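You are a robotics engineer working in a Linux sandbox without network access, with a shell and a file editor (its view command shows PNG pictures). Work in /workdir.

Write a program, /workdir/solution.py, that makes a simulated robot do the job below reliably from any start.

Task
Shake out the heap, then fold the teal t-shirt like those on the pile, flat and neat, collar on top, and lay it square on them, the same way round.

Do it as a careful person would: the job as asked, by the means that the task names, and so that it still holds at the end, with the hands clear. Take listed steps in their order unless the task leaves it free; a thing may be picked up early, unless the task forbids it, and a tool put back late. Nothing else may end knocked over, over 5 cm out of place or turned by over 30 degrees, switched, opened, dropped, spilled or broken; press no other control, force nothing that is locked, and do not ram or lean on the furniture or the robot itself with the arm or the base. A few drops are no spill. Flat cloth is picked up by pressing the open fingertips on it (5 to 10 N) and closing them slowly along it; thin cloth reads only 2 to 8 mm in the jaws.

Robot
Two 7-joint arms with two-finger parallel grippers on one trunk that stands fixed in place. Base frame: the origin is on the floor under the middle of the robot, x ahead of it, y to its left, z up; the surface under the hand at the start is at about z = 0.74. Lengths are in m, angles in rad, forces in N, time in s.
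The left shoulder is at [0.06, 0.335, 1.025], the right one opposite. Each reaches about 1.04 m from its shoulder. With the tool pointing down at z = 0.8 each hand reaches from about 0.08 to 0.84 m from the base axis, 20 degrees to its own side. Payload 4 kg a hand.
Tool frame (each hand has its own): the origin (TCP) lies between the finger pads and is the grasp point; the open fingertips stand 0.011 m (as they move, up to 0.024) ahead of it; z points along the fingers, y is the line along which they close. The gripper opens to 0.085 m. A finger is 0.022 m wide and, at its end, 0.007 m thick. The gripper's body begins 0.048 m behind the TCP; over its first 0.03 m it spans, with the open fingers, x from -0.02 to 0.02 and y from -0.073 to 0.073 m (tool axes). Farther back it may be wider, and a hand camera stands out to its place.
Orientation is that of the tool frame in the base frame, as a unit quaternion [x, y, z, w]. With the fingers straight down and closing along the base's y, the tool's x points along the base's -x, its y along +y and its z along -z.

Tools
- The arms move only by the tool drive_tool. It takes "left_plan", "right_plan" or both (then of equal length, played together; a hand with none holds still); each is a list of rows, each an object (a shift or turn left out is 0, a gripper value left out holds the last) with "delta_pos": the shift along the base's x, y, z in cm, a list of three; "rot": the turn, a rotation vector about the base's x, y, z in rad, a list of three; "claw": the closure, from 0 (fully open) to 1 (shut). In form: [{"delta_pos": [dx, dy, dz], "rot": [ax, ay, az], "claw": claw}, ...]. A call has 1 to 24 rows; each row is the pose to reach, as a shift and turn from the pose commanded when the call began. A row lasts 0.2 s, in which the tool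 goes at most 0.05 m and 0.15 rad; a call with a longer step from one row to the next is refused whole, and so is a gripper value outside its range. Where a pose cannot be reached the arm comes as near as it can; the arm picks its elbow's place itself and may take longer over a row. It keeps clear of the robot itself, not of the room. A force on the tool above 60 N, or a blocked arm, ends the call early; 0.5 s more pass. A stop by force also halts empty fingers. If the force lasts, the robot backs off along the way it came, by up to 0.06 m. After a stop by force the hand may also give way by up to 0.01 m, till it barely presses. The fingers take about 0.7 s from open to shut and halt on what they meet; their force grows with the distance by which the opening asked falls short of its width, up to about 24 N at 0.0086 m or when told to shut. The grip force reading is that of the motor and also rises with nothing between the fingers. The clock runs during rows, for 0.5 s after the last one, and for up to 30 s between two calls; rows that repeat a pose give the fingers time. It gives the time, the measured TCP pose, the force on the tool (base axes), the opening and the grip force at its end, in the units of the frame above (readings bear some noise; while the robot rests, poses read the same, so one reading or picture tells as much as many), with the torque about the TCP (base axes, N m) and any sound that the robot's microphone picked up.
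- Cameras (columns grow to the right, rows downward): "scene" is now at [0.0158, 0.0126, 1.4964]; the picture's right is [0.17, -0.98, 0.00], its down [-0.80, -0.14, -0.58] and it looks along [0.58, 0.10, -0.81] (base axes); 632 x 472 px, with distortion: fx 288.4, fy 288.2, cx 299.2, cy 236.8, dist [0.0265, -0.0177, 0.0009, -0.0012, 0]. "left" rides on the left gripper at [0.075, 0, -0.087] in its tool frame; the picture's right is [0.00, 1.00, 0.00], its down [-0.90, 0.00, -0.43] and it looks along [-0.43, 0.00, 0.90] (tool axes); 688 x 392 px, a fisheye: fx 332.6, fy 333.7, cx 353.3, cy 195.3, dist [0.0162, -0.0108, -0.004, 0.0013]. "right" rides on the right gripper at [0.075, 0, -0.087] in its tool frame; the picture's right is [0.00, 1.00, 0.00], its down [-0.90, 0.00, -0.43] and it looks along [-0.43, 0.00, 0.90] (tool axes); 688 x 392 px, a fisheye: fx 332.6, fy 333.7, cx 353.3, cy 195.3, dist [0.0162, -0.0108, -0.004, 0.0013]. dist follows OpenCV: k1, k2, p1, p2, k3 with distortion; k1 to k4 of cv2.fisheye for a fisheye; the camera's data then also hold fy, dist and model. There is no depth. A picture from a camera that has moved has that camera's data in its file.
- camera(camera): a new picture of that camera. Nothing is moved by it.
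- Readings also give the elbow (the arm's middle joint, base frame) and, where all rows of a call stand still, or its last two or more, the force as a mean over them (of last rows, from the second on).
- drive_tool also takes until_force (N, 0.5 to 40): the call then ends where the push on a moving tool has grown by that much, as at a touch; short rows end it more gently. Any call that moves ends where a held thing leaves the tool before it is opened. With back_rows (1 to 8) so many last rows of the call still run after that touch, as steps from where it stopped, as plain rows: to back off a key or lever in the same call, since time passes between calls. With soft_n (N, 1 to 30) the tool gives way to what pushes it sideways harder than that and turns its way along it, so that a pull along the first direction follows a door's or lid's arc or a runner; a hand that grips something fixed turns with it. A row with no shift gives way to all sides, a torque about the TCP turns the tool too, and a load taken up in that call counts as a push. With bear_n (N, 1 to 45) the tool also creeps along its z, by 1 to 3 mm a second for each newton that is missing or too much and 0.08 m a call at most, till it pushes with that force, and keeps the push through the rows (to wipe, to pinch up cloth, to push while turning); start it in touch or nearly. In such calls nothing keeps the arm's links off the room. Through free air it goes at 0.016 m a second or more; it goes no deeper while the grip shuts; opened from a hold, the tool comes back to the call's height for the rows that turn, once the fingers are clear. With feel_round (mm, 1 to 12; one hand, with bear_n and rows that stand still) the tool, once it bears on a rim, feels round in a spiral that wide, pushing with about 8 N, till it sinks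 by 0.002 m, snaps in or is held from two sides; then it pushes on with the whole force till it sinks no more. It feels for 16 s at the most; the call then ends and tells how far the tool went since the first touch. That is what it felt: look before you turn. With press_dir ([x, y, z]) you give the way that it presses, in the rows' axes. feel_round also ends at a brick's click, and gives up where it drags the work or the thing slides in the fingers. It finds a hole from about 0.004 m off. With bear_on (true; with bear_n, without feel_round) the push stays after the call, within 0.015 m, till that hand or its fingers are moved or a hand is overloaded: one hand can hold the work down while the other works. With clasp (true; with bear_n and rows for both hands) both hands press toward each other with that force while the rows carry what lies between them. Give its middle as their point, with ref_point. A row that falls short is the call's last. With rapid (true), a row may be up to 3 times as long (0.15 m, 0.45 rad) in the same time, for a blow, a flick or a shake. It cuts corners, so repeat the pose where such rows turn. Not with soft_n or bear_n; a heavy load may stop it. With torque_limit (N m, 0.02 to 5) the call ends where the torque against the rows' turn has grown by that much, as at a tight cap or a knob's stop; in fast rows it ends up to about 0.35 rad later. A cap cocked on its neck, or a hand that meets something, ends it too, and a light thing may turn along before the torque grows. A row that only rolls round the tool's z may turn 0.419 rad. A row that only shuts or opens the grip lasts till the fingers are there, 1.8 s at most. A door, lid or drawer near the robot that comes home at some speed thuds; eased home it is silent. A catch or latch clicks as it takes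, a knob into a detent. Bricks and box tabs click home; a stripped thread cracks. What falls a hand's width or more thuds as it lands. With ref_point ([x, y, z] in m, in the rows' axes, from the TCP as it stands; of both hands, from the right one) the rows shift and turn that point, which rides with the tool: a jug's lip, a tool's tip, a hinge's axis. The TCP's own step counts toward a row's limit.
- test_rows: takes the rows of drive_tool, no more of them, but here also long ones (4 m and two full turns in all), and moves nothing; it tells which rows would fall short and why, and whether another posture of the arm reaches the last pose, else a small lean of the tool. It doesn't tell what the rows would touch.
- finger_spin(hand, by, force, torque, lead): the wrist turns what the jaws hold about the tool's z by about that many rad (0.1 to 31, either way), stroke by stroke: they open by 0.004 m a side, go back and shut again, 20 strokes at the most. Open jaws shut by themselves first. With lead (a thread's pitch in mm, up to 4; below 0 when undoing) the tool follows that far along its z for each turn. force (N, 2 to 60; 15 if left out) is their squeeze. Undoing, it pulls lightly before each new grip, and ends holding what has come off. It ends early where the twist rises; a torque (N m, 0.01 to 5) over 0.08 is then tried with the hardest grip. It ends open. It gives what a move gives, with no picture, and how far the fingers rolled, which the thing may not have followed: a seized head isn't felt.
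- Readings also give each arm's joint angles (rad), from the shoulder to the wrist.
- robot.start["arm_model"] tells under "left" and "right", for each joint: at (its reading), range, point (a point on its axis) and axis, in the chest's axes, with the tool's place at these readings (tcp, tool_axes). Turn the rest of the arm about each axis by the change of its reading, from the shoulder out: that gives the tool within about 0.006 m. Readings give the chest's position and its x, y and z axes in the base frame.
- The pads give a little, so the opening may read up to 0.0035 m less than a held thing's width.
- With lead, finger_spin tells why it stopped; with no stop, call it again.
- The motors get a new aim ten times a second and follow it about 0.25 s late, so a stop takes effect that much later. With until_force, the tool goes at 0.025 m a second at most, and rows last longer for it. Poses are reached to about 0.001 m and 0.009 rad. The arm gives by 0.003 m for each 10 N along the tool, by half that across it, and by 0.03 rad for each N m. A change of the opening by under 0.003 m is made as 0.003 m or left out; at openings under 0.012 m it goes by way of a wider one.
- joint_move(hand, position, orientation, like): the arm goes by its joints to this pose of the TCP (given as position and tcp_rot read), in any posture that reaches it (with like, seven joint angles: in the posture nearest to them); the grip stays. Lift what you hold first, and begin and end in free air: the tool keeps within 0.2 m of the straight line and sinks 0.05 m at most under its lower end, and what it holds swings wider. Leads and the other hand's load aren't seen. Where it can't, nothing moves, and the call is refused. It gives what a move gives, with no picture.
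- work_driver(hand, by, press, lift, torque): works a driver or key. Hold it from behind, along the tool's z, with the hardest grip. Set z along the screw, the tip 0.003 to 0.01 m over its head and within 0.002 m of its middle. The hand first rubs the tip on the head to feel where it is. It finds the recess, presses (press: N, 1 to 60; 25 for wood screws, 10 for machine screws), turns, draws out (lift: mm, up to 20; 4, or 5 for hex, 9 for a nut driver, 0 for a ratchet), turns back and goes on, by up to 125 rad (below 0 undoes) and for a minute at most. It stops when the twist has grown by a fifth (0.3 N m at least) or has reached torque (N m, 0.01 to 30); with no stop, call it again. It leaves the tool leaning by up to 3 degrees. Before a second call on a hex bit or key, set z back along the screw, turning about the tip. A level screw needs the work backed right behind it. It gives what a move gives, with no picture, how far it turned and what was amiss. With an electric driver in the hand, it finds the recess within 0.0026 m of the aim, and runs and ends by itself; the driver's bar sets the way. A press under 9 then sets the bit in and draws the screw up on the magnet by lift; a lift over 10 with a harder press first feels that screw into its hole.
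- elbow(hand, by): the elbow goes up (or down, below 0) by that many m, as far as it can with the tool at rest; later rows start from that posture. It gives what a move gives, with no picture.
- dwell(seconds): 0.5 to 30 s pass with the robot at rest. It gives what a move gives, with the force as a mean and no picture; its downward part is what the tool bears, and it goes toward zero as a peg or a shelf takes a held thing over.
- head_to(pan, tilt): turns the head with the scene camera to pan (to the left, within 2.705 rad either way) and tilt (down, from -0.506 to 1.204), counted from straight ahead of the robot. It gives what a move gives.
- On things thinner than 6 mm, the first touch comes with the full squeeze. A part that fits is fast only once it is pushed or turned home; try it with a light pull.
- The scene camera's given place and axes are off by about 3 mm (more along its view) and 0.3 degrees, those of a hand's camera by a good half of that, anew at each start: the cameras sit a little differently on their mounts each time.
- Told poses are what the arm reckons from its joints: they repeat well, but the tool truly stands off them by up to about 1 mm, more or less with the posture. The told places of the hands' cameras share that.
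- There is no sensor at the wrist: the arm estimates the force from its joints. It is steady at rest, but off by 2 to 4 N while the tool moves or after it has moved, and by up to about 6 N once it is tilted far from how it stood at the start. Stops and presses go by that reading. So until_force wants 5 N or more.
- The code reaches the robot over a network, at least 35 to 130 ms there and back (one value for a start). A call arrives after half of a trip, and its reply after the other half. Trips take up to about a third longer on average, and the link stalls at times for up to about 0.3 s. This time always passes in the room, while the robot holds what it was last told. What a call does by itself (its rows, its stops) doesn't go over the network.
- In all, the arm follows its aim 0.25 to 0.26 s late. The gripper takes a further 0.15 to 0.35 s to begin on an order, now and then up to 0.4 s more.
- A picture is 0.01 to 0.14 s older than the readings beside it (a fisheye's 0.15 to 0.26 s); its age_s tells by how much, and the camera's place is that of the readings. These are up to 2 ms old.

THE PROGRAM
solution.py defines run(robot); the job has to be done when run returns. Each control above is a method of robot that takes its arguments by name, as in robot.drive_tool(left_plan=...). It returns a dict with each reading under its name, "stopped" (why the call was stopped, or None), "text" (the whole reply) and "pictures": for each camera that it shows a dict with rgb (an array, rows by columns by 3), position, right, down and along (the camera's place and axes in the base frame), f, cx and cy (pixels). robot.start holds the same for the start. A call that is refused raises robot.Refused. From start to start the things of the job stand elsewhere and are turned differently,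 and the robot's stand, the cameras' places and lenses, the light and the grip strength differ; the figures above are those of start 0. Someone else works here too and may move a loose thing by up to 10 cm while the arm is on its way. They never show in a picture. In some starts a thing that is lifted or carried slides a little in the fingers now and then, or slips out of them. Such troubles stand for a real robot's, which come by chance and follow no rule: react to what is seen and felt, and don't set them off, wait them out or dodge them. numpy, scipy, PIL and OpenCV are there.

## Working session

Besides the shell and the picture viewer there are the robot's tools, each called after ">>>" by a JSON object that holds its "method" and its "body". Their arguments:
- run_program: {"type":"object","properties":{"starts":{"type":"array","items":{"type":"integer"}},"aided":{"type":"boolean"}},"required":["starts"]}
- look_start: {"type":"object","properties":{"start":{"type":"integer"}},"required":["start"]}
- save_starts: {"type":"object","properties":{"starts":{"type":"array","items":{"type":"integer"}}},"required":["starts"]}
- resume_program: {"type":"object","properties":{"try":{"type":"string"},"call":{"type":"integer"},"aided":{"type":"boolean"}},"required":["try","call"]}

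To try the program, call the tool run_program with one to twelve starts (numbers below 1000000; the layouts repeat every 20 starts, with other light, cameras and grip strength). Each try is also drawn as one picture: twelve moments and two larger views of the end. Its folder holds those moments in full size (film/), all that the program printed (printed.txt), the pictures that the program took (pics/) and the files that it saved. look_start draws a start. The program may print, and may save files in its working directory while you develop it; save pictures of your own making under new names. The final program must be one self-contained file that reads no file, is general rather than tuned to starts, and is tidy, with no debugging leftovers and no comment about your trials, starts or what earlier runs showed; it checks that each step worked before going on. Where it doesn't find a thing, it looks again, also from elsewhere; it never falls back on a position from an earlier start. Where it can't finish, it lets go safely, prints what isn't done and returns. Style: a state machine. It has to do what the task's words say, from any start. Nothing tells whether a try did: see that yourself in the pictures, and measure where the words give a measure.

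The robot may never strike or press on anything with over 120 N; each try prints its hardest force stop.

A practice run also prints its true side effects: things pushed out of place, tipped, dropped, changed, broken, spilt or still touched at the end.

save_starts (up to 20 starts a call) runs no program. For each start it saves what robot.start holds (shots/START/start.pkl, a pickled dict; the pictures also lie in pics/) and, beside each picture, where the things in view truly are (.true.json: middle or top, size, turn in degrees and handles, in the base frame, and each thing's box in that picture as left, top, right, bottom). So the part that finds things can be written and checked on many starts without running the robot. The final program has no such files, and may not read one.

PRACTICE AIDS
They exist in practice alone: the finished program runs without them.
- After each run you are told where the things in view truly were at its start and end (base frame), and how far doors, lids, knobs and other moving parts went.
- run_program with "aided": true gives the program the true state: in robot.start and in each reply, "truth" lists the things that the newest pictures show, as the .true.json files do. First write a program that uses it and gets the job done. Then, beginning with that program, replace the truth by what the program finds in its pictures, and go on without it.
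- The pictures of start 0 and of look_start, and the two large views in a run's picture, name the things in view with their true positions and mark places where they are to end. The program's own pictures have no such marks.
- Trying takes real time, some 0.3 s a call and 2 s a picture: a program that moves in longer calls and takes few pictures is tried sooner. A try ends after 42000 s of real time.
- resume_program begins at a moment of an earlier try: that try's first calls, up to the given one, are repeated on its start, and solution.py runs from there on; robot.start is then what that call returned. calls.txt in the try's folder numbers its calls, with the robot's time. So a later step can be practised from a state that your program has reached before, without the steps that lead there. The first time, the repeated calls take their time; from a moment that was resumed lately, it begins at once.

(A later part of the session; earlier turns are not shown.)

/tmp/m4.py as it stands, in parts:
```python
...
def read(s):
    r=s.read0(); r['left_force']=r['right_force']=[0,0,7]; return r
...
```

```bash
cd /workdir; cat src/30_motion.py; cat /tmp/c6.py
```

```text
# ---------------------------------------------------------------- moving the arms

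HANDS = ("left", "right")
SIDE = {"left": 1, "right": -1}
OPEN = 0.085
TIP = 0.024                                   # shut fingertips ahead of the TCP
WRIST = 0.333                                 # the wrist's middle behind the fingertips
REACH = (0.245, 0.722)                        # from the shoulder to the wrist
MOST_TURN = 2.7                               # of the hand against the arm's direction
CAMERA = np.array([0.075, 0.0, -0.087])       # in the tool frame
CAMERA_TILT = 0.447
HOME_JOINTS = (0.3, 0.25, 0.0, 1.55, 0.0, 1.34, -0.3)
FINGERS_DOWN = Rotation.from_quat([1, 0, 0, 0])


class Pose(NamedTuple):
    """A hand: its fingertips' place, its camera's bearing, the way its fingers lean, and their gap."""

    xy: np.ndarray
    z: float
    turn: float
    lean: np.ndarray = np.zeros(2)
    gap: float = 0.0

    def but(self, **changes):
        return self._replace(**changes)

    def toward(self, goal, share):
        return Pose(*(np.add(a, share * np.subtract(b, a)) for a, b in zip(self, goal)))

    def rotation(self):
        return leaning(self.lean) * Rotation.from_euler("z", self.turn) * FINGERS_DOWN

    def turned_to(self, tool):
        """The pose with the tool in this rotation."""
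        along = tool.apply([0, 0, 1])
        lean = unit(along[:2]) * np.arccos(np.clip(-along[2], -1, 1))
        return self.but(turn=bearing((leaning(lean).inv() * tool).apply([1, 0, 0])), lean=lean)

    def tilted(self, lean):
        pose = self.turned_to(leaning(lean) * self.rotation())
        return pose.but(turn=self.turn + wrap(pose.turn - self.turn))

    def eye(self):
        return self.behind(TIP) + self.rotation().apply(CAMERA)

    def behind(self, distance):
        """The point on the tool's axis that far behind the fingertips."""
        return np.r_[self.xy, self.z] - distance * self.rotation().apply([0, 0, 1])


def leaning(lean):
    return Rotation.from_rotvec([lean[1], -lean[0], 0])


def step_between(start, end):
    """The TCP's shift and turn from one pose to another."""
    return end.behind(TIP) - start.behind(TIP), (end.rotation() * start.rotation().inv()).as_rotvec()


class Arms:
    """The robot's two arms, moved by poses of their fingertips."""

    def __init__(self, robot):
        self.robot = robot
        self.reading = robot.start
        self.gaps = {hand: robot.start[f"{hand}_opening"] for hand in HANDS}
        self.holding = set()
        self.let_go_at = []                   # where the ends of cloth that was trailed out lie
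        self.table_colours = {"scene": table_colour(robot.start["pictures"]["scene"])}
        self.shoulders = {hand: np.add(robot.start["arm_model"][hand]["point"][1], robot.start["chest position"])
                          for hand in HANDS}

    def call(self, control, **arguments):
        try:
            self.reading = getattr(self.robot, control)(**arguments)
        except self.robot.Refused as refusal:
            raise Trouble(f"the robot refused a move ({refusal})") from refusal

    def pose(self, hand):
        tool = Rotation.from_quat(self.reading[f"{hand}_tcp_rot"])
        tip = np.add(self.reading[f"{hand}_position"], tool.apply([0, 0, TIP]))
        return Pose(tip[:2], tip[2], 0.0, gap=self.gaps[hand]).turned_to(tool)

    def has_cloth(self, hand):
        return self.reading[f"{hand}_opening"] > 0.0008

    def reaches(self, hand, pose):
        return REACH[0] < np.linalg.norm(pose.behind(WRIST) - self.shoulders[hand]) < REACH[1]

    def within_reach(self, hand, pose):
        """The pose, turned no farther than the wrist can and leaning as much as the arm needs to get there."""
        away = unit(pose.xy - self.shoulders[hand][:2])
        for extra in sorted(np.arange(-50, 130) / 100, key=abs):
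            leant = pose.but(lean=pose.lean + extra * away)
            if self.reaches(hand, leant):
                arm = bearing(leant.behind(WRIST) - self.shoulders[hand])
                return leant.but(turn=np.clip(pose.turn, arm - MOST_TURN, arm + MOST_TURN))
        raise Trouble(f"a place is out of the {hand} arm's reach")

    def rows(self, ways, pace=0.042, spin=0.13):
        """Poses of all hands, one row apart, along their ways."""
        rows = [{hand: self.pose(hand) for hand in ways}]
        for goals in zip(*ways.values()):
            start = rows[-1]
            goals = {hand: self.within_reach(hand, goal) for hand, goal in zip(ways, goals)}
            count = 1
            for hand, goal in goals.items():
                shift, turn = (8 * np.linalg.norm(part)
                               for part in step_between(start[hand], start[hand].toward(goal, 1 / 8)))
                count = max(count, int(np.ceil(max(shift / pace, turn / spin))))
            rows += [{hand: start[hand].toward(goal, (i + 1) / count) for hand, goal in goals.items()}
                     for i in range(count)]
        return rows[1:]

    def drive(self, rows, **options):
        """One call of drive_tool. Returns why it stopped, if it did."""
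        plans = {}
        for hand in rows[0]:
            start = self.pose(hand)
            steps = [(*step_between(start, row[hand]), row[hand].gap) for row in rows]
            plans[f"{hand}_plan"] = [{"delta_pos": (100 * shift).tolist(), "rot": turn.tolist(),
                                      "claw": float(np.clip(1 - gap / OPEN, 0, 1))} for shift, turn, gap in steps]
            self.gaps[hand] = float(rows[-1][hand].gap)
        self.call("drive_tool", **plans, **options)
        return self.reading["stopped"]

    def miss(self, row):
        return max(np.linalg.norm(pose.behind(TIP) - self.reading[f"{hand}_position"]) for hand, pose in row.items())

    def check_grips(self):
        empty = {hand for hand in self.holding if not self.has_cloth(hand)}
        if empty:
            self.holding -= empty
            raise Trouble("the cloth isn't in the fingers")

    def move(self, ways, pace=0.042, **options):
        """Takes each hand through its poses, all hands in step, and checks that they got there."""
        rows = self.rows(ways, pace)
        for _ in range(8):
            part = rows[:24]
            stopped = self.drive(part, **options)
            self.check_grips()
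            if stopped and "left the tool" in stopped:
                rows = rows[int(np.argmin([self.miss(row) for row in part])):]
            elif stopped or self.miss(part[-1]) > 0.012:
                raise Trouble(f"a hand didn't get to its place ({stopped or 'it fell short'})")
            elif len(rows) > len(part):
                rows = rows[len(part):]
            else:
                return
        raise Trouble("a move was stopped again and again")

    def go_home(self):
        """Both hands above the table, elbows up, cameras on the far side."""
        for hand in HANDS:
            pose = Pose(np.array([0.45, 0.2 * SIDE[hand]]), 1.03, 0.0)
            self.call("joint_move", hand=hand, position=pose.behind(TIP).tolist(),
                      orientation=pose.rotation().as_quat().tolist(), like=list(HOME_JOINTS))

    def raise_elbows(self, hands=HANDS):
        """Brings elbows that have swung aside back over the line from shoulder to wrist."""
        for hand in hands:
            arm = unit((self.pose(hand).behind(WRIST) - self.shoulders[hand])[:2])
            elbow = np.subtract(self.reading[f"{hand}_elbow"], self.shoulders[hand])
            if abs(arm[0] * elbow[1] - arm[1] * elbow[0]) > 0.06:
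                self.call("elbow", hand=hand, by=0.3)

    def picture(self, camera):
        """A new picture, with the table's colour as this camera last saw it from high up."""
        picture = dict(self.robot.camera(camera=camera)["pictures"][camera])
        if picture["position"][2] > TABLE_Z + 0.3 or camera not in self.table_colours:
            self.table_colours[camera] = table_colour(picture, self.table_colours.get(camera))
        if camera in HANDS:
            picture.update(tool_rot=self.reading[f"{camera}_tcp_rot"],
                           tool_position=np.array(self.reading[f"{camera}_position"]))
        return dict(picture, table=self.table_colours[camera])

    def aim_cameras(self, eyes):
        """Takes the hands' cameras to these places, looking straight down."""
        level = Pose(np.zeros(2), 0.0, 0.0, np.array([CAMERA_TILT, 0.0]), OPEN)
        offset = level.eye()
        self.move({hand: [level.but(xy=eye[:2] - offset[:2], z=eye[2] - offset[2])] * 2 for hand, eye in eyes.items()})
        self.raise_elbows(eyes)

    def look_from(self, eyes):
        self.aim_cameras(eyes)
        return [self.picture(hand) for hand in eyes]


import sys,glob
exec(open('/workdir/dev/lib.py').read())
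r=sys.argv[1]; lo,hi=int(sys.argv[2]),int(sys.argv[3])
fs=[f for f in sorted(glob.glob(f'/workdir/runs/{r}/pics/*.png')) if lo<=int(f.split('/')[-1].split('_')[0])<=hi]
T={int(l.split()[0]):l.split()[1] for l in open(f'/workdir/runs/{r}/calls.txt')}
ims=[]
for a,b in zip(fs,fs[1:]):
    na,nb=(int(f.split('/')[-1].split('_')[0]) for f in (a,b))
    if nb!=na+1 or 'scene' in a+b: continue
    p,q=load_pic(a),load_pic(b)
    if min(p['position'][2],q['position'][2])<1.1 or p['position'][0]>0.6 and p['position'][2]>1.2: continue
    s=Sight([p,q] if 'left' in a else [p],0.745 if 'left' in a else 0.8)
    ims.append(show(blend(s),box=(0.22,0.86,-0.45,0.42),sc=0.36,text='%d t=%s'%(na,T.get(na))))
sheet(ims,int(sys.argv[4]))
```

```bash
cd /workdir; python /tmp/c6.py 030_start605 0 200 5; cp pics/a.png pics/b.png; ls runs/030_start605/pics | grep png | tr '\n' ' '
```

```text
000_left.png 000_right.png 000_scene.png 006_left.png 007_right.png 009_left.png 010_right.png 014_right.png 015_left.png 017_left.png 018_right.png 021_left.png 022_right.png 026_left.png 046_left.png 047_right.png 049_left.png 065_left.png 066_right.png 069_left.png 079_left.png 080_right.png 083_left.png 093_left.png 094_right.png 097_left.png 116_left.png 117_right.png 120_left.png 134_left.png 135_right.png 137_left.png 148_left.png 149_right.png 151_left.png 162_left.png 163_right.png 166_left.png 176_left.png 177_right.png 180_right.png 181_left.png 184_left.png 195_scene.png 199_scene.png 200_left.png 221_scene.png 222_left.png 225_right.png 226_left.png 229_left.png 
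```

View /workdir/pics/b.png

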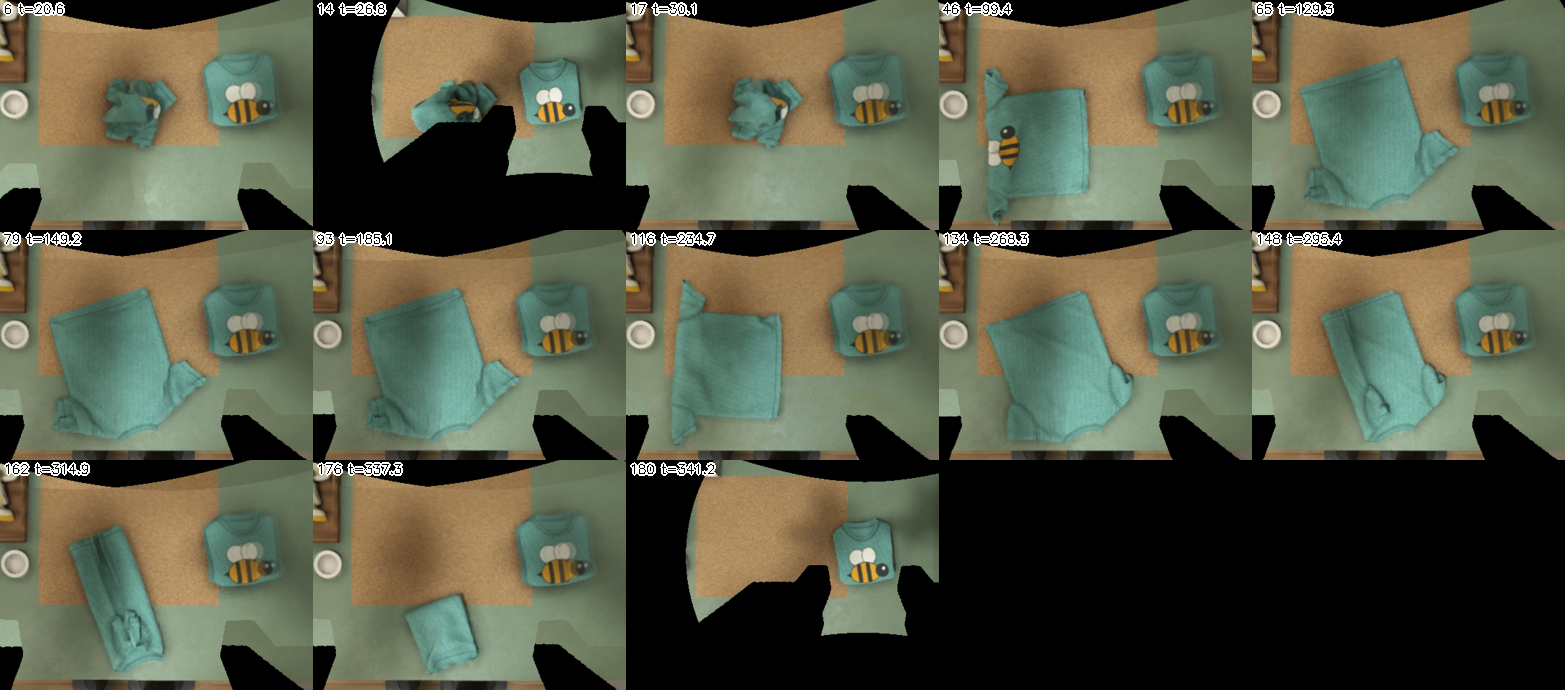

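```bash
cd /workdir; cat src/*.py > solution.py; cp solution.py solution_031.py; rm -rf src_031; cp -r src src_031; python -m pyflakes solution.py 2>&1 | head; awk 'length>120' solution.py | wc -l; python -c "
import ast;ast.parse(open('solution.py').read());print('ok')"; grep -n "open(\|pickle\|truth\|print(" solution.py; cat src/00_head.py src/10_view.py src/20_shirt.py
```

```text
python3.13: No module named pyflakes
0
ok
474:    def footprint(self):
978:        footprint = self.pile.footprint()
993:        parts = [part for part in blobs(self.sight.cloth & ~grow(self.pile.footprint(), 0.016), 0.008)
1018:        beside_pile = grow(self.pile.footprint(), 0.03)
1101:            self.place = folding_place((bare | grow(self.mask, 0.02) | ~self.sight.seen) & ~self.pile.footprint())
1278:        parts = [part for part in blobs(self.sight.cloth, 0.02) if (part & pile.footprint()).any()]
1283:        if untouched or area(self.mask & ~grow(pile.footprint(), 0.016)) > 0.015:
1309:        print(f"Not done: the shirt isn't {' nor '.join(undone)} ({reason}).")
1314:                print(f"While letting go: {trouble}.")
"""Shakes out a t-shirt, folds it like those on the pile and lays it on them.

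The shirt is lifted by two ends, pulled taut and shaken, then taken by its hem and trailed out face down.
Its sides and its hem are folded in to the pile's size. Lifted by the folded end and trailed onto the pile,
the package turns print up and is patted flat. After every step the hand cameras look how the shirt lies.
"""

import enum
import functools
import itertools
from typing import NamedTuple

import cv2
import numpy as np
from scipy import ndimage, optimize
from scipy.spatial.transform import Rotation

TABLE_Z = 0.741
TABLE_EDGE_X = 0.25
FAR_X = 0.82                                  # the hands don't work farther out
WALL_Y = -0.485


class Trouble(Exception):
    """A step didn't go as planned."""


# ---------------------------------------------------------------- pictures

RES = 0.002                                   # side of a top view's cell
ORIGIN = np.array([0.14, -0.56])              # base x, y of its first cell
CELLS = (450, 560)
GRID = ORIGIN + RES * np.stack(np.indices(CELLS), -1)
FINGER_BOXES = (((-0.014, 0.015), (0.039, 0.056), (-0.03, 0.015)),
                ((-0.02, 0.023), (0.036, 0.078), (-0.06, -0.022)))


def unit(v):
    v = np.asarray(v, float)
    return v / (np.linalg.norm(v) + 1e-12)


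def heading(angle):
    return np.array([np.cos(angle), np.sin(angle)])


def bearing(v):
    return float(np.arctan2(v[1], v[0]))


def wrap(angle):
    return (angle + np.pi) % (2 * np.pi) - np.pi


def axes(angle):
    """Rows: the direction at this angle and the one to its left."""
    return np.array([heading(angle), heading(angle + np.pi / 2)])


def disc(radius):
    n = 2 * int(round(radius / RES)) + 1
    return cv2.getStructuringElement(cv2.MORPH_ELLIPSE, (n, n))


def morph(mask, operation, radius):
    return cv2.morphologyEx(mask.astype(np.uint8), operation, disc(radius)) > 0


def grow(mask, radius):
    return morph(mask, cv2.MORPH_DILATE, radius)


def area(mask):
    return float(mask.sum()) * RES ** 2


def blobs(mask, least):
    """Connected parts of at least this area, the largest first."""
    count, labels, stats, _ = cv2.connectedComponentsWithStats(mask.astype(np.uint8))
    order = sorted(range(1, count), key=lambda i: -stats[i, 4])
    return [labels == i for i in order if stats[i, 4] * RES ** 2 >= least]


def around(point, radius):
    return np.linalg.norm(GRID - point, axis=-1) < radius


def centroid(mask):
    return GRID[mask].mean(0)


def outline(mask):
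    contours, _ = cv2.findContours(mask.astype(np.uint8), cv2.RETR_EXTERNAL, cv2.CHAIN_APPROX_NONE)
    return ORIGIN + RES * max(contours, key=len)[:, 0, ::-1]


def fill(polygon):
    mask = np.zeros(CELLS, np.uint8)
    cv2.fillPoly(mask, [np.round((polygon - ORIGIN)[:, ::-1] / RES * 8).astype(np.int32)], 1, shift=3)
    return mask > 0


def sample(image, points, order=0):
    cells = (np.asarray(points) - ORIGIN) / RES
    return ndimage.map_coordinates(image.astype(np.float32), np.moveaxis(np.atleast_2d(cells), -1, 0), order=order)


def project(picture, points, widest=1.0):
    """Pixels of points given in the base frame."""
    offset = points - picture["position"]
    x, y, z = (offset @ np.asarray(picture[axis]) for axis in ("right", "down", "along"))
    k = picture["dist"]
    if picture["model"] == "fisheye":
        r = np.hypot(x, y) + 1e-12
        angle = np.arctan2(r, z)
        a2 = angle ** 2
        scale = angle * (1 + a2 * (k[0] + a2 * (k[1] + a2 * (k[2] + a2 * k[3])))) / r
        u, v, seen = scale * x, scale * y, angle < widest
    else:
        a, b = x / np.maximum(z, 1e-3), y / np.maximum(z, 1e-3)
        r2 = a * a + b * b
        scale = 1 + r2 * (k[0] + r2 * (k[1] + r2 * k[4]))
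        u = a * scale + 2 * k[2] * a * b + k[3] * (r2 + 2 * a * a)
        v = b * scale + k[2] * (r2 + 2 * b * b) + 2 * k[3] * a * b
        seen = r2 < 2.2
    pixels = np.stack([picture["f"] * u + picture["cx"], picture["fy"] * v + picture["cy"]], -1)
    return np.where(seen[..., None], pixels, -1e4).astype(np.float32)


def clear_of_fingers(picture):
    """The pixels of a picture that the open fingers of the camera's own hand don't cover."""
    clear = np.ones(picture["rgb"].shape[:2], np.uint8)
    if "tool_rot" not in picture:
        return clear
    tool = Rotation.from_quat(picture["tool_rot"])
    for side in (-1, 1):
        for box in FINGER_BOXES:
            corners = np.array(list(itertools.product(*box))) * (1, side, 1)
            pixels = project(picture, picture["tool_position"] + tool.apply(corners), widest=2.0)
            cv2.fillConvexPoly(clear, cv2.convexHull(pixels.astype(np.int32)), 0)
    return clear


def chroma(rgb):
    """Green over red, blue over green and brightness, as logarithms."""
    logs = np.log(rgb.astype(np.float32) + 4)
    return np.stack([logs[..., 1] - logs[..., 0], logs[..., 2] - logs[..., 1], logs[..., 1]], -1)


def table_colour(picture, last=None):
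    """The chroma of the table top: near the last one, or else like most of the strip along its near edge."""
    places = GRID[60:330:3, 50:510:3]
    pixels = project(picture, np.dstack([places, np.full(places.shape[:2], TABLE_Z)]))
    rgb = cv2.remap(cv2.blur(picture["rgb"], (3, 3)), pixels, None, cv2.INTER_LINEAR)
    tones, lit = chroma(rgb), (rgb[..., 1] > 40) & (rgb[..., 1] < 250)
    strip = lit & (places[..., 0] < TABLE_EDGE_X + 0.18)
    if last is None and strip.sum() < 200:
        raise Trouble("a picture doesn't show the table")
    colour = np.median(tones[strip], 0) if last is None else last
    for _ in range(4):
        alike = lit & (np.linalg.norm(tones[..., :2] - colour[:2], axis=-1) < 0.12)
        if alike.sum() > 200:
            colour = np.median(tones[alike], 0)
    return colour


def classify(rgb, table):
    """Masks of the shirts' teal, their print's colours and the bare work surface; overexposed ones count too."""
    rgb = cv2.GaussianBlur(rgb, (0, 0), 0.7)
    green, blue, light = np.moveaxis(chroma(rgb) - table, -1, 0)
    full_red, full_green, full_blue = np.moveaxis(rgb > 238, -1, 0)
    orange = (blue < -0.36) & ((green < -0.2) | full_red)
    black = (light < -0.85) & (green < 0.08) & ~orange
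    teal = (green + blue > 0.16) & ((green > 0.07) | (full_green & (rgb[..., 0] < 228))) & ~black
    white = (((blue - 0.6 * green > 0.13) & (green < 0.0) & (green > -0.25) & (light > -0.35) & ~teal)
             | (full_red & full_green & full_blue))
    bare = (np.abs(blue - 0.6 * green + 0.02) < 0.13) & (green > -0.5) & (green < 0.1) & (light > -0.8)
    return {"teal": teal, "orange": orange, "black": black, "white": white, "bare": bare & ~teal}


class View:
    """One picture laid out on a level plane."""

    def __init__(self, picture, z):
        pixels = project(picture, np.dstack([GRID, np.full(CELLS, z)]))
        self.rgb = cv2.remap(picture["rgb"], pixels, None, cv2.INTER_LINEAR)
        clear = clear_of_fingers(picture)
        self.seen = morph(cv2.remap(clear, pixels, None, cv2.INTER_NEAREST), cv2.MORPH_ERODE, 0.004)
        self.eye = np.asarray(picture["position"], float)
        self.masks = {name: mask & self.seen for name, mask in classify(self.rgb, picture["table"]).items()}
        teal = morph(self.masks["teal"], cv2.MORPH_OPEN, 0.002)
        marks = morph(self.masks["orange"] | self.masks["black"] | self.masks["white"], cv2.MORPH_CLOSE, 0.008)
        hull = np.zeros(CELLS, bool)
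        for part in blobs(morph(teal, cv2.MORPH_CLOSE, 0.004), 0.002):
            hull |= fill(cv2.convexHull(outline(part).astype(np.float32))[:, 0])
        cloth = morph(teal | (marks & grow(hull, 0.004)), cv2.MORPH_CLOSE, 0.003)
        self.cloth = morph(ndimage.binary_fill_holes(cloth), cv2.MORPH_OPEN, 0.003)


class Sight:
    """What several views agree on."""

    def __init__(self, pictures, z):
        self.pictures, self.z = pictures, z
        self.views = [View(picture, z) for picture in pictures]
        self.seen = np.any([view.seen for view in self.views], 0)
        self.cloth = morph(self.everywhere([view.cloth for view in self.views]), cv2.MORPH_CLOSE, 0.003)

    def everywhere(self, masks):
        return self.seen & np.all([mask | ~view.seen for mask, view in zip(masks, self.views)], 0)

    def anywhere(self, name):
        return np.any([view.masks[name] for view in self.views], 0)


# ---------------------------------------------------------------- the shirt's shape
# Shirt coordinates: u from the collar toward the hem, v across.

LENGTH, HALF_BODY = 0.378, 0.146
HALF_OUTLINE = np.array([(0.012, 0.0), (0.0, 0.052), (0.010, 0.064), (0.043, 0.125), (0.098, 0.222),
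                         (0.152, 0.185), (0.148, HALF_BODY), (LENGTH, HALF_BODY)])
PATTERN = np.vstack([HALF_OUTLINE, HALF_OUTLINE[:0:-1] * (1, -1)])
MIDDLE = np.array([0.19, 0.0])
HEM_CORNERS = np.array([(LENGTH, HALF_BODY), (LENGTH, -HALF_BODY)])
SLEEVE_TIPS = np.array([(0.098, 0.222), (0.098, -0.222)])
PRINT_BODY, PRINT_WINGS = np.array([0.157, -0.006]), np.array([0.110, -0.003])


def clip(polygon, normal, offset):
    """The part of a polygon on the near side of a line."""
    depth = polygon @ normal - offset
    points = []
    for i in range(len(polygon)):
        if depth[i - 1] * depth[i] < 0:
            points.append(polygon[i - 1] + (polygon[i] - polygon[i - 1]) * depth[i - 1] / (depth[i - 1] - depth[i]))
        if depth[i] <= 0:
            points.append(polygon[i])
    return np.array(points).reshape(-1, 2)


def folded_shape(left=1.0, right=1.0, length=1.0):
    """The pattern's outline when all is folded in that lies farther out than this."""
    shape = PATTERN
    for normal, offset in (((0, 1), left), ((0, -1), right), ((1, 0), length)):
        shape = clip(shape, np.array(normal), offset)
    return shape


class Frame(NamedTuple):
    """Shirt coordinates on the table: the collar's place, the bearing of the hem, and how well they fit."""

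    origin: np.ndarray
    angle: float
    match: float = 0.0

    def place(self, points):
        return self.origin + np.asarray(points, float) @ axes(self.angle)

    def local(self, points):
        return (points - self.origin) @ axes(self.angle).T


class Lie:
    """The pattern lying on the table, folded over along one line at most."""

    def __init__(self, x, y, angle, crease_angle, crease_offset):
        self.values = np.array([x, y, angle, crease_angle, crease_offset])
        self.frame = Frame(self.values[:2] - MIDDLE @ axes(angle), angle)
        self.normal = heading(crease_angle)
        self.offset = crease_offset + MIDDLE @ self.normal
        self.match = 0.0

    def beyond(self, points):
        """How far points of the pattern are past the crease."""
        return np.asarray(points, float) @ self.normal - self.offset

    def place(self, points):
        return self.frame.place(points - 2 * np.maximum(self.beyond(points), 0)[..., None] * self.normal)

    def direction(self, point, way):
        """Where a direction at a point of the pattern points on the table."""
        return unit(self.place(point + 0.001 * np.asarray(way)) - self.place(point))

    def layers(self):
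        parts = clip(PATTERN, self.normal, self.offset), clip(PATTERN, -self.normal, -self.offset)
        return [self.place(part) for part in parts if len(part) > 2]

    def depth(self, point):
        """How far inside the other layer this point of the pattern lies; below zero where it lies alone."""
        twin = point - 2 * self.beyond(point) * self.normal
        return cv2.pointPolygonTest(PATTERN.astype(np.float32), tuple(float(c) for c in twin), True)


def raster(polygons, centre, step, size):
    image = np.zeros((size, size), np.uint8)
    for polygon in polygons:
        cells = (polygon - centre) / step + (size - 1) / 2
        cv2.fillPoly(image, [np.round(cells[:, ::-1] * 16).astype(np.int32)], 1, shift=4)
    return image


def polar(image):
    """An image unrolled about its centroid, with rings weighted by their length, and that centroid."""
    middle = np.argwhere(image).mean(0)
    rings = np.arange(0.5, 0.45 * len(image))
    turns = np.arange(90) * 2 * np.pi / 90
    cells = middle[:, None, None] + heading(turns)[:, :, None] * rings
    return ndimage.map_coordinates(image.astype(np.float32), cells, order=1) * np.sqrt(rings), middle


@functools.lru_cache(None)
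def folded_patterns():
    """Creases all over the pattern, each with its unrolled silhouette and centroid."""
    creases, spectra, centroids = [], [], []
    for angle in np.radians(np.arange(0, 181, 6)):
        for offset in np.arange(0, ((PATTERN - MIDDLE) @ heading(angle)).max() + 0.012, 0.012):
            rings, middle = polar(raster(Lie(0, 0, 0, angle, offset).layers(), 0, 0.01, 71))
            for side in (1, -1):
                creases.append((side * angle, offset))
                spectra.append(np.fft.rfft(np.roll(rings[::-1], 1, 0) if side < 0 else rings, axis=0))
                centroids.append((middle - 35) * 0.01 * (1, side))
    return creases, np.array(spectra, np.complex64), np.array(centroids)


def window(mask, step, size):
    centre = centroid(mask)
    points = centre + step * (np.stack(np.indices((size, size)), -1) - (size - 1) / 2)
    return centre, (sample(mask, points, 1) > 0.5).astype(np.uint8)


def cover(mask, polygons_of, start, steps):
    """The values near the start whose polygons cover the mask best, and the share that both have in common."""
    centre, image = window(mask, 0.003, 230)

    def miss(change):
        model = raster(polygons_of(start + change), centre, 0.003, 230)
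        return cv2.countNonZero(model ^ image) / cv2.countNonZero(model | image)

    simplex = np.vstack([np.zeros(len(steps)), np.diag(steps)])
    best = optimize.minimize(miss, simplex[0], method="Nelder-Mead",
                             options={"initial_simplex": simplex, "xatol": 5e-4, "fatol": 3e-4, "maxfev": 250})
    return start + best.x, 1 - best.fun


def align(mask, shape, angle):
    """The frame, turned about as given, in which a shape covers the mask best."""
    moments = cv2.moments(shape.astype(np.float32) * 1000)
    middle = np.array([moments["m10"], moments["m01"]]) / moments["m00"] / 1000
    values, match = cover(mask, lambda v: [v[:2] + (shape - middle) @ axes(v[2])],
                          np.r_[centroid(mask), angle], [0.008, 0.008, 0.08])
    return Frame(values[:2] - middle @ axes(values[2]), wrap(values[2]), match)


def refine(mask, lie):
    values, match = cover(mask, lambda v: Lie(*v).layers(), lie.values, [0.012, 0.012, 0.06, 0.08, 0.012])
    found = Lie(*values)
    found.match = match
    return found


def recognise(mask):
    """The lie that explains a silhouette best."""
    creases, spectra, centroids = folded_patterns()
    centre, image = window(mask, 0.01, 71)
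    spectrum = np.fft.rfft(polar(image)[0], axis=0)
    common = np.fft.irfft(np.einsum("kr,nkr->nk", spectrum, spectra.conj()), axis=1)
    own = np.fft.irfft((np.abs(spectra) ** 2).sum(2), axis=1)[:, :1]
    scores = 2 * common - own
    starts = []
    for flat in np.argsort(-scores, axis=None)[:3000]:
        index, turn = np.unravel_index(flat, scores.shape)
        angle = turn * 2 * np.pi / 90
        lie = Lie(*(centre - centroids[index] @ axes(angle)), angle, *creases[index])
        marks = lie.place(np.vstack([HEM_CORNERS, SLEEVE_TIPS]))
        if all(np.abs(marks - other).max() > 0.05 for _, other in starts):
            starts.append((lie, marks))
        if len(starts) == 8:
            break
    return max((refine(mask, lie) for lie, _ in starts), key=lambda lie: lie.match)


def corners(mask, cells=9):
    """The places where a silhouette is pointed over so many cells: position, outward direction, sharpness (0 to 1)."""
    line = ndimage.gaussian_filter1d(outline(mask), 1.0, axis=0, mode="wrap")
    ahead, behind = np.roll(line, -cells, 0) - line, np.roll(line, cells, 0) - line
    ahead, behind = (arm / (np.linalg.norm(arm, axis=1, keepdims=True) + 1e-9) for arm in (ahead, behind))
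    inward = (ahead + behind) / 2
    sharp = np.linalg.norm(inward, axis=1) * (sample(mask, line + 0.012 * inward) > 0)
    peaks = (sharp == ndimage.maximum_filter1d(sharp, 2 * cells - 1, mode="wrap")) & (sharp > 0.35)
    return [(line[i], -unit(inward[i]), sharp[i]) for i in np.flatnonzero(peaks)]


def flat_tips(sight, mask):
    """Corners of the cloth that two views put at the same place: those lie on the table."""
    near = grow(mask, 0.006)
    found = [(index, *corner) for index, view in enumerate(sight.views)
             for part in blobs(view.cloth, 0.004) if (part & mask).any()
             for corner in corners(part)
             if sample(near, corner[0])[0] and not sample(grow(~view.seen, 0.008), corner[0])[0]]
    tips = []
    for _, point, outward, _ in sorted(found, key=lambda corner: -corner[3]):
        same = [c for c in found if np.linalg.norm(c[1] - point) < 0.009 and c[2] @ outward > 0.7]
        if len({c[0] for c in same}) > 1 and all(np.linalg.norm(point - tip[0]) > 0.02 for tip in tips):
            tips.append((np.mean([c[1] for c in same], 0), unit(np.mean([c[2] for c in same], 0)),
                         np.mean([c[3] for c in same])))
    return tips


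def snap(mask, point, outward, radius=0.035):
    """The place near a point where the silhouette reaches farthest in a direction, or None."""
    line = outline(mask)
    line = line[np.linalg.norm(line - point, axis=1) < radius]
    if len(line) < 5:
        return None
    reach = line @ outward
    return line[reach > reach.max() - 0.002].mean(0)


def collar_offset(mask, frame):
    """How far the collar's middle lies to the left of the frame's axis; zero where its two ends don't show."""
    ends = [snap(mask, frame.place((0, 0.056 * side)), (-1, 0.1 * side) @ axes(frame.angle)) for side in (1, -1)]
    if any(end is None for end in ends):
        return 0.0
    left, right = frame.local(np.array(ends))[:, 1]
    return (left + right) / 2 if 0.08 < left - right < 0.11 else 0.0


def face_up(sight, mask, lie):
    """Whether the part of the shirt short of its crease lies with the print up."""
    shown = area(sight.anywhere("orange") & mask & around(lie.place(PRINT_BODY), 0.06))
    return (shown > 0.0005) != (lie.beyond(PRINT_BODY) > 0)


def edge(mask, frame, way, low, high):
    """How far the silhouette reaches along an axis of the frame, in the band between two values of the other."""
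    points = frame.local(GRID[mask])
    across = points @ np.abs(way)[::-1]
    reaches = [np.max(points[band] @ way) for start in np.arange(low, high, 0.004)
               if (band := (across >= start) & (across < start + 0.004)).any()]
    if not reaches:
        raise Trouble("the shirt isn't where it was expected")
    return float(np.median(reaches)) + RES / 4


def lies_flat(mask, frame, folds):
    """Whether the silhouette is that of the flat shirt with just these folds, and nothing sticks out."""
    if frame.match < 0.86:
        return False
    along, across = frame.local(GRID[mask]).T
    for name, side in (("left", 1), ("right", -1)):
        reach = (side * across).max()
        if name in folds:
            good = reach < folds[name] + 0.02
        else:
            least = HALF_BODY - (0.015 if folds else 0.0)
            good = reach > least + 0.02 and edge(mask, frame, (0, side), 0.33, 0.36) > least - 0.018
        if not good:
            return False
    if "length" in folds:
        return np.ptp(along) < folds["length"] + 0.04
    return edge(mask, frame, (1, 0), -0.06, 0.06) + edge(mask, frame, (-1, 0), -0.06, 0.06) > LENGTH - 0.025
```

>>> {"method": "run_program", "body": {"starts": [700,701,702,703,705,708,710,712,713,715,717,719], "aided": false}}

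```text
start 700: the program ran to its end; ended at 221 s after 130 calls; force stops 0; side effects: none; picture: runs/031_start700/film.png
truly, at the start (base frame, m): teal t-shirt middle [0.549, 0.041, 0.774], its own corners (two of the hem, then the upper outer ends) [[0.645, 0.073, 0.743], [0.553, 0.076, 0.741], [0.48, 0.113, 0.744], [0.583, -0.054, 0.741]], the middle of its top edge [0.454, 0.001, 0.751], 23% lying open; pot saucer middle [0.567, 0.37, 0.749], turned -90.0 degrees; can pot middle [0.567, 0.47, 0.767], turned -90.0 degrees; folded teal t-shirt middle [0.616, -0.29, 0.77], turned -95.0 degrees; coir block middle [0.567, 0.555, 0.772], turned -90.0 degrees; folded teal t-shirt middle [0.622, -0.285, 0.75], turned -98.0 degrees; tea towel middle [0.74, 0.455, 0.767], its own corners [[0.644, 0.533, 0.755], [0.723, 0.523, 0.766], [0.829, 0.35, 0.755], [0.7, 0.516, 0.791]], 19% lying open; bee pick middle [0.567, 0.625, 0.794], turned -90.0 degrees; gift tray middle [0.737, 0.48, 0.752], turned -90.0 degrees
truly, at the end (base frame, m): teal t-shirt middle [0.607, -0.291, 0.792], its own corners (two of the hem, then the upper outer ends) [[0.686, -0.264, 0.786], [0.687, -0.368, 0.788], [0.636, -0.268, 0.788], [0.644, -0.326, 0.793]], the middle of its top edge [0.712, -0.301, 0.782], 29% lying open; folded teal t-shirt middle [0.616, -0.29, 0.77], turned -95.0 degrees; folded teal t-shirt middle [0.622, -0.285, 0.75], turned -98.0 degrees

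start 701: the program ran to its end; ended at 229 s after 126 calls; force stops 0; side effects: none; picture: runs/031_start701/film.png
truly, at the start (base frame, m): teal t-shirt middle [0.545, 0.019, 0.774], its own corners (two of the hem, then the upper outer ends) [[0.449, -0.012, 0.743], [0.541, -0.016, 0.741], [0.614, -0.053, 0.744], [0.511, 0.114, 0.741]], the middle of its top edge [0.64, 0.059, 0.751], 23% lying open; pot saucer middle [0.567, 0.37, 0.749], turned -90.0 degrees; can pot middle [0.567, 0.47, 0.767], turned -90.0 degrees; coir block middle [0.567, 0.555, 0.772], turned -90.0 degrees
truly, at the end (base frame, m): teal t-shirt middle [0.732, -0.307, 0.794], its own corners (two of the hem, then the upper outer ends) [[0.812, -0.255, 0.789], [0.825, -0.344, 0.785], [0.734, -0.368, 0.792], [0.753, -0.319, 0.799]], the middle of its top edge [0.831, -0.303, 0.782], 26% lying open; folded teal t-shirt middle [0.739, -0.302, 0.77], turned -84.0 degrees; folded teal t-shirt middle [0.744, -0.294, 0.75], turned -86.0 degrees

start 702: the program ran to its end; ended at 217 s after 125 calls; force stops 0; side effects: none; picture: runs/031_start702/film.png
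truly, at the start (base frame, m): teal t-shirt middle [0.549, 0.041, 0.774], its own corners (two of the hem, then the upper outer ends) [[0.645, 0.073, 0.743], [0.553, 0.076, 0.741], [0.48, 0.113, 0.744], [0.583, -0.054, 0.741]], the middle of its top edge [0.454, 0.001, 0.751], 23% lying open; pot saucer middle [0.567, 0.37, 0.749], turned -90.0 degrees; folded teal t-shirt middle [0.736, -0.221, 0.77], turned -83.0 degrees; folded teal t-shirt middle [0.741, -0.212, 0.75], turned -86.0 degrees
truly, at the end (base frame, m): teal t-shirt middle [0.729, -0.223, 0.792], its own corners (two of the hem, then the upper outer ends) [[0.817, -0.172, 0.784], [0.814, -0.25, 0.788], [0.749, -0.183, 0.79], [0.769, -0.266, 0.796]], the middle of its top edge [0.832, -0.211, 0.782], 29% lying open; folded teal t-shirt middle [0.736, -0.221, 0.77], turned -83.0 degrees; folded teal t-shirt middle [0.741, -0.212, 0.75], turned -86.0 degrees

start 703: the program ran to its end; ended at 236 s after 133 calls; force stops 0; side effects: none; picture: runs/031_start703/film.png
truly, at the start (base frame, m): teal t-shirt middle [0.545, 0.019, 0.774], its own corners (two of the hem, then the upper outer ends) [[0.449, -0.012, 0.743], [0.541, -0.016, 0.741], [0.614, -0.053, 0.744], [0.511, 0.114, 0.741]], the middle of its top edge [0.64, 0.059, 0.751], 23% lying open; pot saucer middle [0.567, 0.37, 0.749], turned -90.0 degrees; folded teal t-shirt middle [0.709, -0.304, 0.77], turned -75.0 degrees; folded teal t-shirt middle [0.712, -0.294, 0.75], turned -78.0 degrees; can pot middle [0.567, 0.47, 0.767], turned -90.0 degrees; coir block middle [0.567, 0.555, 0.772], turned -90.0 degrees; tea towel middle [0.741, 0.455, 0.767], its own corners [[0.645, 0.532, 0.755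], [0.723, 0.523, 0.766], [0.829, 0.349, 0.755], [0.7, 0.516, 0.791]], 19% lying open; bee pick middle [0.567, 0.625, 0.794], turned -90.0 degrees
truly, at the end (base frame, m): teal t-shirt middle [0.705, -0.309, 0.793], its own corners (two of the hem, then the upper outer ends) [[0.769, -0.268, 0.788], [0.779, -0.332, 0.794], [0.714, -0.353, 0.79], [0.723, -0.307, 0.786]], the middle of its top edge [0.808, -0.282, 0.779], 29% lying open; folded teal t-shirt middle [0.709, -0.304, 0.77], turned -75.0 degrees; folded teal t-shirt middle [0.712, -0.294, 0.75], turned -78.0 degrees

start 705: the program ran to its end; ended at 240 s after 132 calls; force stops 0; side effects: none; picture: runs/031_start705/film.png
truly, at the start (base frame, m): teal t-shirt middle [0.549, 0.041, 0.774], its own corners (two of the hem, then the upper outer ends) [[0.645, 0.072, 0.743], [0.553, 0.076, 0.741], [0.48, 0.113, 0.744], [0.583, -0.054, 0.741]], the middle of its top edge [0.454, 0.001, 0.751], 23% lying open; pot saucer middle [0.567, 0.37, 0.749], turned -90.0 degrees; can pot middle [0.567, 0.47, 0.767], turned -90.0 degrees; coir block middle [0.567, 0.555, 0.772], turned -90.0 degrees; folded teal t-shirt middle [0.608, -0.243, 0.77], turned -82.0 degrees; folded teal t-shirt middle [0.613, -0.234, 0.75], turned -85.0 degrees; tea towel middle [0.741, 0.455, 0.767], its own corners [[0.645, 0.532, 0.755], [0.723, 0.523, 0.766], [0.829, 0.349, 0.755], [0.7, 0.516, 0.791]], 19% lying open; bee pick middle [0.567, 0.625, 0.794], turned -90.0 degrees; gift tray middle [0.737, 0.48, 0.752], turned -90.0 degrees
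truly, at the end (base frame, m): teal t-shirt middle [0.603, -0.247, 0.792], its own corners (two of the hem, then the upper outer ends) [[0.677, -0.188, 0.785], [0.683, -0.269, 0.789], [0.638, -0.203, 0.789], [0.633, -0.289, 0.798]], the middle of its top edge [0.71, -0.236, 0.78], 30% lying open; folded teal t-shirt middle [0.608, -0.243, 0.77], turned -82.0 degrees; folded teal t-shirt middle [0.613, -0.234, 0.75], turned -85.0 degrees

start 708: the program ran to its end; ended at 239 s after 128 calls; force stops 0; side effects: none; picture: runs/031_start708/film.png
truly, at the start (base frame, m): teal t-shirt middle [0.549, 0.041, 0.774], its own corners (two of the hem, then the upper outer ends) [[0.645, 0.073, 0.743], [0.553, 0.076, 0.741], [0.48, 0.113, 0.744], [0.583, -0.054, 0.741]], the middle of its top edge [0.454, 0.001, 0.751], 23% lying open; pot saucer middle [0.567, 0.37, 0.749], turned -90.0 degrees; can pot middle [0.567, 0.47, 0.767], turned -90.0 degrees; coir block middle [0.567, 0.555, 0.772], turned -90.0 degrees; bee pick middle [0.567, 0.625, 0.794], turned -90.0 degrees
truly, at the end (base frame, m): teal t-shirt middle [0.729, -0.283, 0.792], its own corners (two of the hem, then the upper outer ends) [[0.815, -0.241, 0.79], [0.819, -0.328, 0.788], [0.755, -0.258, 0.786], [0.763, -0.33, 0.798]], the middle of its top edge [0.831, -0.279, 0.782], 29% lying open; folded teal t-shirt middle [0.735, -0.282, 0.77], turned -88.0 degrees; folded teal t-shirt middle [0.741, -0.277, 0.75], turned -91.0 degrees

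start 710: the program ran to its end; ended at 252 s after 132 calls; force stops 0; side effects: none; picture: runs/031_start710/film.png
truly, at the start (base frame, m): teal t-shirt middle [0.549, 0.041, 0.774], its own corners (two of the hem, then the upper outer ends) [[0.645, 0.073, 0.743], [0.553, 0.076, 0.741], [0.48, 0.113, 0.744], [0.583, -0.054, 0.741]], the middle of its top edge [0.454, 0.001, 0.751], 23% lying open; folded teal t-shirt middle [0.608, -0.286, 0.77], turned -68.0 degrees; folded teal t-shirt middle [0.61, -0.276, 0.75], turned -71.0 degrees; pot saucer middle [0.567, 0.37, 0.749], turned -90.0 degrees
truly, at the end (base frame, m): teal t-shirt middle [0.605, -0.289, 0.793], its own corners (two of the hem, then the upper outer ends) [[0.653, -0.205, 0.782], [0.696, -0.315, 0.784], [0.621, -0.247, 0.795], [0.663, -0.308, 0.798]], the middle of its top edge [0.711, -0.251, 0.772], 30% lying open; folded teal t-shirt middle [0.608, -0.286, 0.77], turned -68.0 degrees; folded teal t-shirt middle [0.61, -0.276, 0.75], turned -71.0 degrees

start 712: the program ran to its end; ended at 230 s after 132 calls; force stops 0; side effects: none; picture: runs/031_start712/film.png
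truly, at the start (base frame, m): teal t-shirt middle [0.549, 0.041, 0.774], its own corners (two of the hem, then the upper outer ends) [[0.645, 0.072, 0.743], [0.553, 0.076, 0.741], [0.48, 0.113, 0.744], [0.583, -0.054, 0.741]], the middle of its top edge [0.454, 0.001, 0.751], 23% lying open; folded teal t-shirt middle [0.605, -0.268, 0.77], turned -118.0 degrees; folded teal t-shirt middle [0.607, -0.265, 0.75], turned -121.0 degrees; pot saucer middle [0.567, 0.37, 0.749], turned -90.0 degrees; can pot middle [0.567, 0.47, 0.767], turned -90.0 degrees
truly, at the end (base frame, m): teal t-shirt middle [0.598, -0.27, 0.793], its own corners (two of the hem, then the upper outer ends) [[0.688, -0.284, 0.791], [0.655, -0.343, 0.785], [0.641, -0.247, 0.79], [0.609, -0.333, 0.797]], the middle of its top edge [0.679, -0.33, 0.782], 27% lying open; folded teal t-shirt middle [0.605, -0.268, 0.77], turned -118.0 degrees; folded teal t-shirt middle [0.607, -0.265, 0.75], turned -121.0 degrees

start 713: the program ran to its end; ended at 240 s after 129 calls; force stops 0; side effects: none; picture: runs/031_start713/film.png
truly, at the start (base frame, m): teal t-shirt middle [0.549, 0.041, 0.774], its own corners (two of the hem, then the upper outer ends) [[0.645, 0.073, 0.743], [0.553, 0.076, 0.741], [0.48, 0.113, 0.744], [0.583, -0.054, 0.741]], the middle of its top edge [0.454, 0.001, 0.751], 23% lying open; pot saucer middle [0.567, 0.37, 0.749], turned -90.0 degrees; can pot middle [0.567, 0.47, 0.767], turned -90.0 degrees; coir block middle [0.567, 0.555, 0.772], turned -90.0 degrees; bee pick middle [0.567, 0.625, 0.794], turned -90.0 degrees; folded teal t-shirt middle [0.699, -0.262, 0.77], turned -88.0 degrees; tea towel middle [0.74, 0.455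, 0.767], its own corners [[0.644, 0.533, 0.755], [0.723, 0.523, 0.766], [0.829, 0.35, 0.755], [0.7, 0.516, 0.791]], 19% lying open; folded teal t-shirt middle [0.705, -0.257, 0.75], turned -91.0 degrees; gift tray middle [0.737, 0.48, 0.752], turned -90.0 degrees
truly, at the end (base frame, m): teal t-shirt middle [0.694, -0.266, 0.792], its own corners (two of the hem, then the upper outer ends) [[0.788, -0.217, 0.787], [0.78, -0.312, 0.786], [0.718, -0.236, 0.785], [0.737, -0.308, 0.795]], the middle of its top edge [0.798, -0.265, 0.782], 28% lying open; folded teal t-shirt middle [0.699, -0.262, 0.77], turned -88.0 degrees; folded teal t-shirt middle [0.705, -0.257, 0.75], turned -91.0 degrees

start 715: the program ran to its end; ended at 232 s after 135 calls; force stops 0; side effects: none; picture: runs/031_start715/film.png
truly, at the start (base frame, m): teal t-shirt middle [0.545, 0.019, 0.774], its own corners (two of the hem, then the upper outer ends) [[0.449, -0.012, 0.743], [0.541, -0.016, 0.741], [0.614, -0.053, 0.744], [0.511, 0.114, 0.741]], the middle of its top edge [0.64, 0.059, 0.751], 23% lying open; folded teal t-shirt middle [0.675, -0.258, 0.77], turned -69.0 degrees; pot saucer middle [0.567, 0.37, 0.749], turned -90.0 degrees; folded teal t-shirt middle [0.677, -0.248, 0.75], turned -72.0 degrees
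truly, at the end (base frame, m): teal t-shirt middle [0.664, -0.264, 0.793], its own corners (two of the hem, then the upper outer ends) [[0.728, -0.196, 0.786], [0.751, -0.266, 0.789], [0.668, -0.284, 0.788], [0.716, -0.298, 0.794]], the middle of its top edge [0.764, -0.226, 0.782], 27% lying open; folded teal t-shirt middle [0.675, -0.258, 0.77], turned -69.0 degrees; folded teal t-shirt middle [0.677, -0.248, 0.75], turned -72.0 degrees

start 717: the program ran to its end; ended at 232 s after 130 calls; force stops 0; side effects: none; picture: runs/031_start717/film.png
truly, at the start (base frame, m): teal t-shirt middle [0.549, 0.041, 0.774], its own corners (two of the hem, then the upper outer ends) [[0.645, 0.072, 0.743], [0.553, 0.076, 0.741], [0.48, 0.113, 0.744], [0.583, -0.054, 0.741]], the middle of its top edge [0.454, 0.001, 0.751], 23% lying open; folded teal t-shirt middle [0.694, -0.325, 0.77], turned -98.0 degrees; folded teal t-shirt middle [0.699, -0.32, 0.75], turned -101.0 degrees; pot saucer middle [0.567, 0.37, 0.749], turned -90.0 degrees
truly, at the end (base frame, m): teal t-shirt middle [0.684, -0.326, 0.794], its own corners (two of the hem, then the upper outer ends) [[0.771, -0.271, 0.782], [0.746, -0.38, 0.783], [0.725, -0.296, 0.788], [0.728, -0.365, 0.802]], the middle of its top edge [0.786, -0.348, 0.782], 29% lying open; folded teal t-shirt middle [0.694, -0.325, 0.77], turned -98.0 degrees; folded teal t-shirt middle [0.699, -0.32, 0.75], turned -101.0 degrees

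start 719: the program ran to its end; ended at 230 s after 126 calls; force stops 0; side effects: none; picture: runs/031_start719/film.png
truly, at the start (base frame, m): teal t-shirt middle [0.545, 0.019, 0.774], its own corners (two of the hem, then the upper outer ends) [[0.449, -0.012, 0.743], [0.541, -0.016, 0.741], [0.614, -0.053, 0.744], [0.511, 0.115, 0.741]], the middle of its top edge [0.64, 0.06, 0.751], 23% lying open; folded teal t-shirt middle [0.598, -0.277, 0.77], turned -60.0 degrees; folded teal t-shirt middle [0.598, -0.27, 0.75], turned -63.0 degrees; pot saucer middle [0.567, 0.37, 0.749], turned -90.0 degrees
truly, at the end (base frame, m): teal t-shirt middle [0.598, -0.283, 0.793], its own corners (two of the hem, then the upper outer ends) [[0.632, -0.182, 0.785], [0.69, -0.293, 0.788], [0.601, -0.299, 0.786], [0.662, -0.293, 0.799]], the middle of its top edge [0.694, -0.245, 0.782], 30% lying open; folded teal t-shirt middle [0.598, -0.277, 0.77], turned -60.0 degrees; folded teal t-shirt middle [0.598, -0.27, 0.75], turned -63.0 degrees
```

```bash
cd /workdir; cat runs/031_*/printed.txt; python dev/judge.py $(cd runs; ls -d 031_*)
```

```text
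031_start700 size 18.2 x 20.4 edges [ 0.1 -0.1  0.4  0.3] out 0.7 fill 0.91 turn -1
031_start701 size 17.4 x 20.1 edges [-0.2 -0.5  0.4 -0.1] out 0.7 fill 0.92 turn -4
031_start702 size 17.3 x 19.9 edges [ 0.3 -0.5 -0.3 -0.2] out 0.8 fill 0.93 turn -3
031_start703 size 17.8 x 20.1 edges [ 0.4 -0.5 -0.2  0.3] out 0.5 fill 0.91 turn -2
031_start705 size 17.9 x 20.8 edges [ 0.8 -0.7  0.1  0.6] out 0.7 fill 0.91 turn -3
031_start708 size 18.0 x 19.9 edges [ 0.3 -0.4 -0.3  0.3] out 1.0 fill 0.92 turn -3
031_start710 size 18.4 x 20.3 edges [ 0.6  0.  -0.2  0.3] out 0.6 fill 0.90 turn 0
031_start712 size 17.1 x 19.8 edges [-0.2 -0.9  0.1  0. ] out 0.6 fill 0.91 turn -4
031_start713 size 17.9 x 20.6 edges [ 0.7 -0.6 -0.   0.5] out 1.0 fill 0.91 turn -3
031_start715 size 16.8 x 20.7 edges [-0.1 -0.7  0.8 -0.5] out 0.8 fill 0.90 turn -1
031_start717 size 18.1 x 20.4 edges [-0.2 -0.3  0.6  0.4] out 0.8 fill 0.90 turn -1
031_start719 size 18.2 x 20.4 edges [ 0.9  0.1 -0.4  0.2] out 1.1 fill 0.90 turn -7
```

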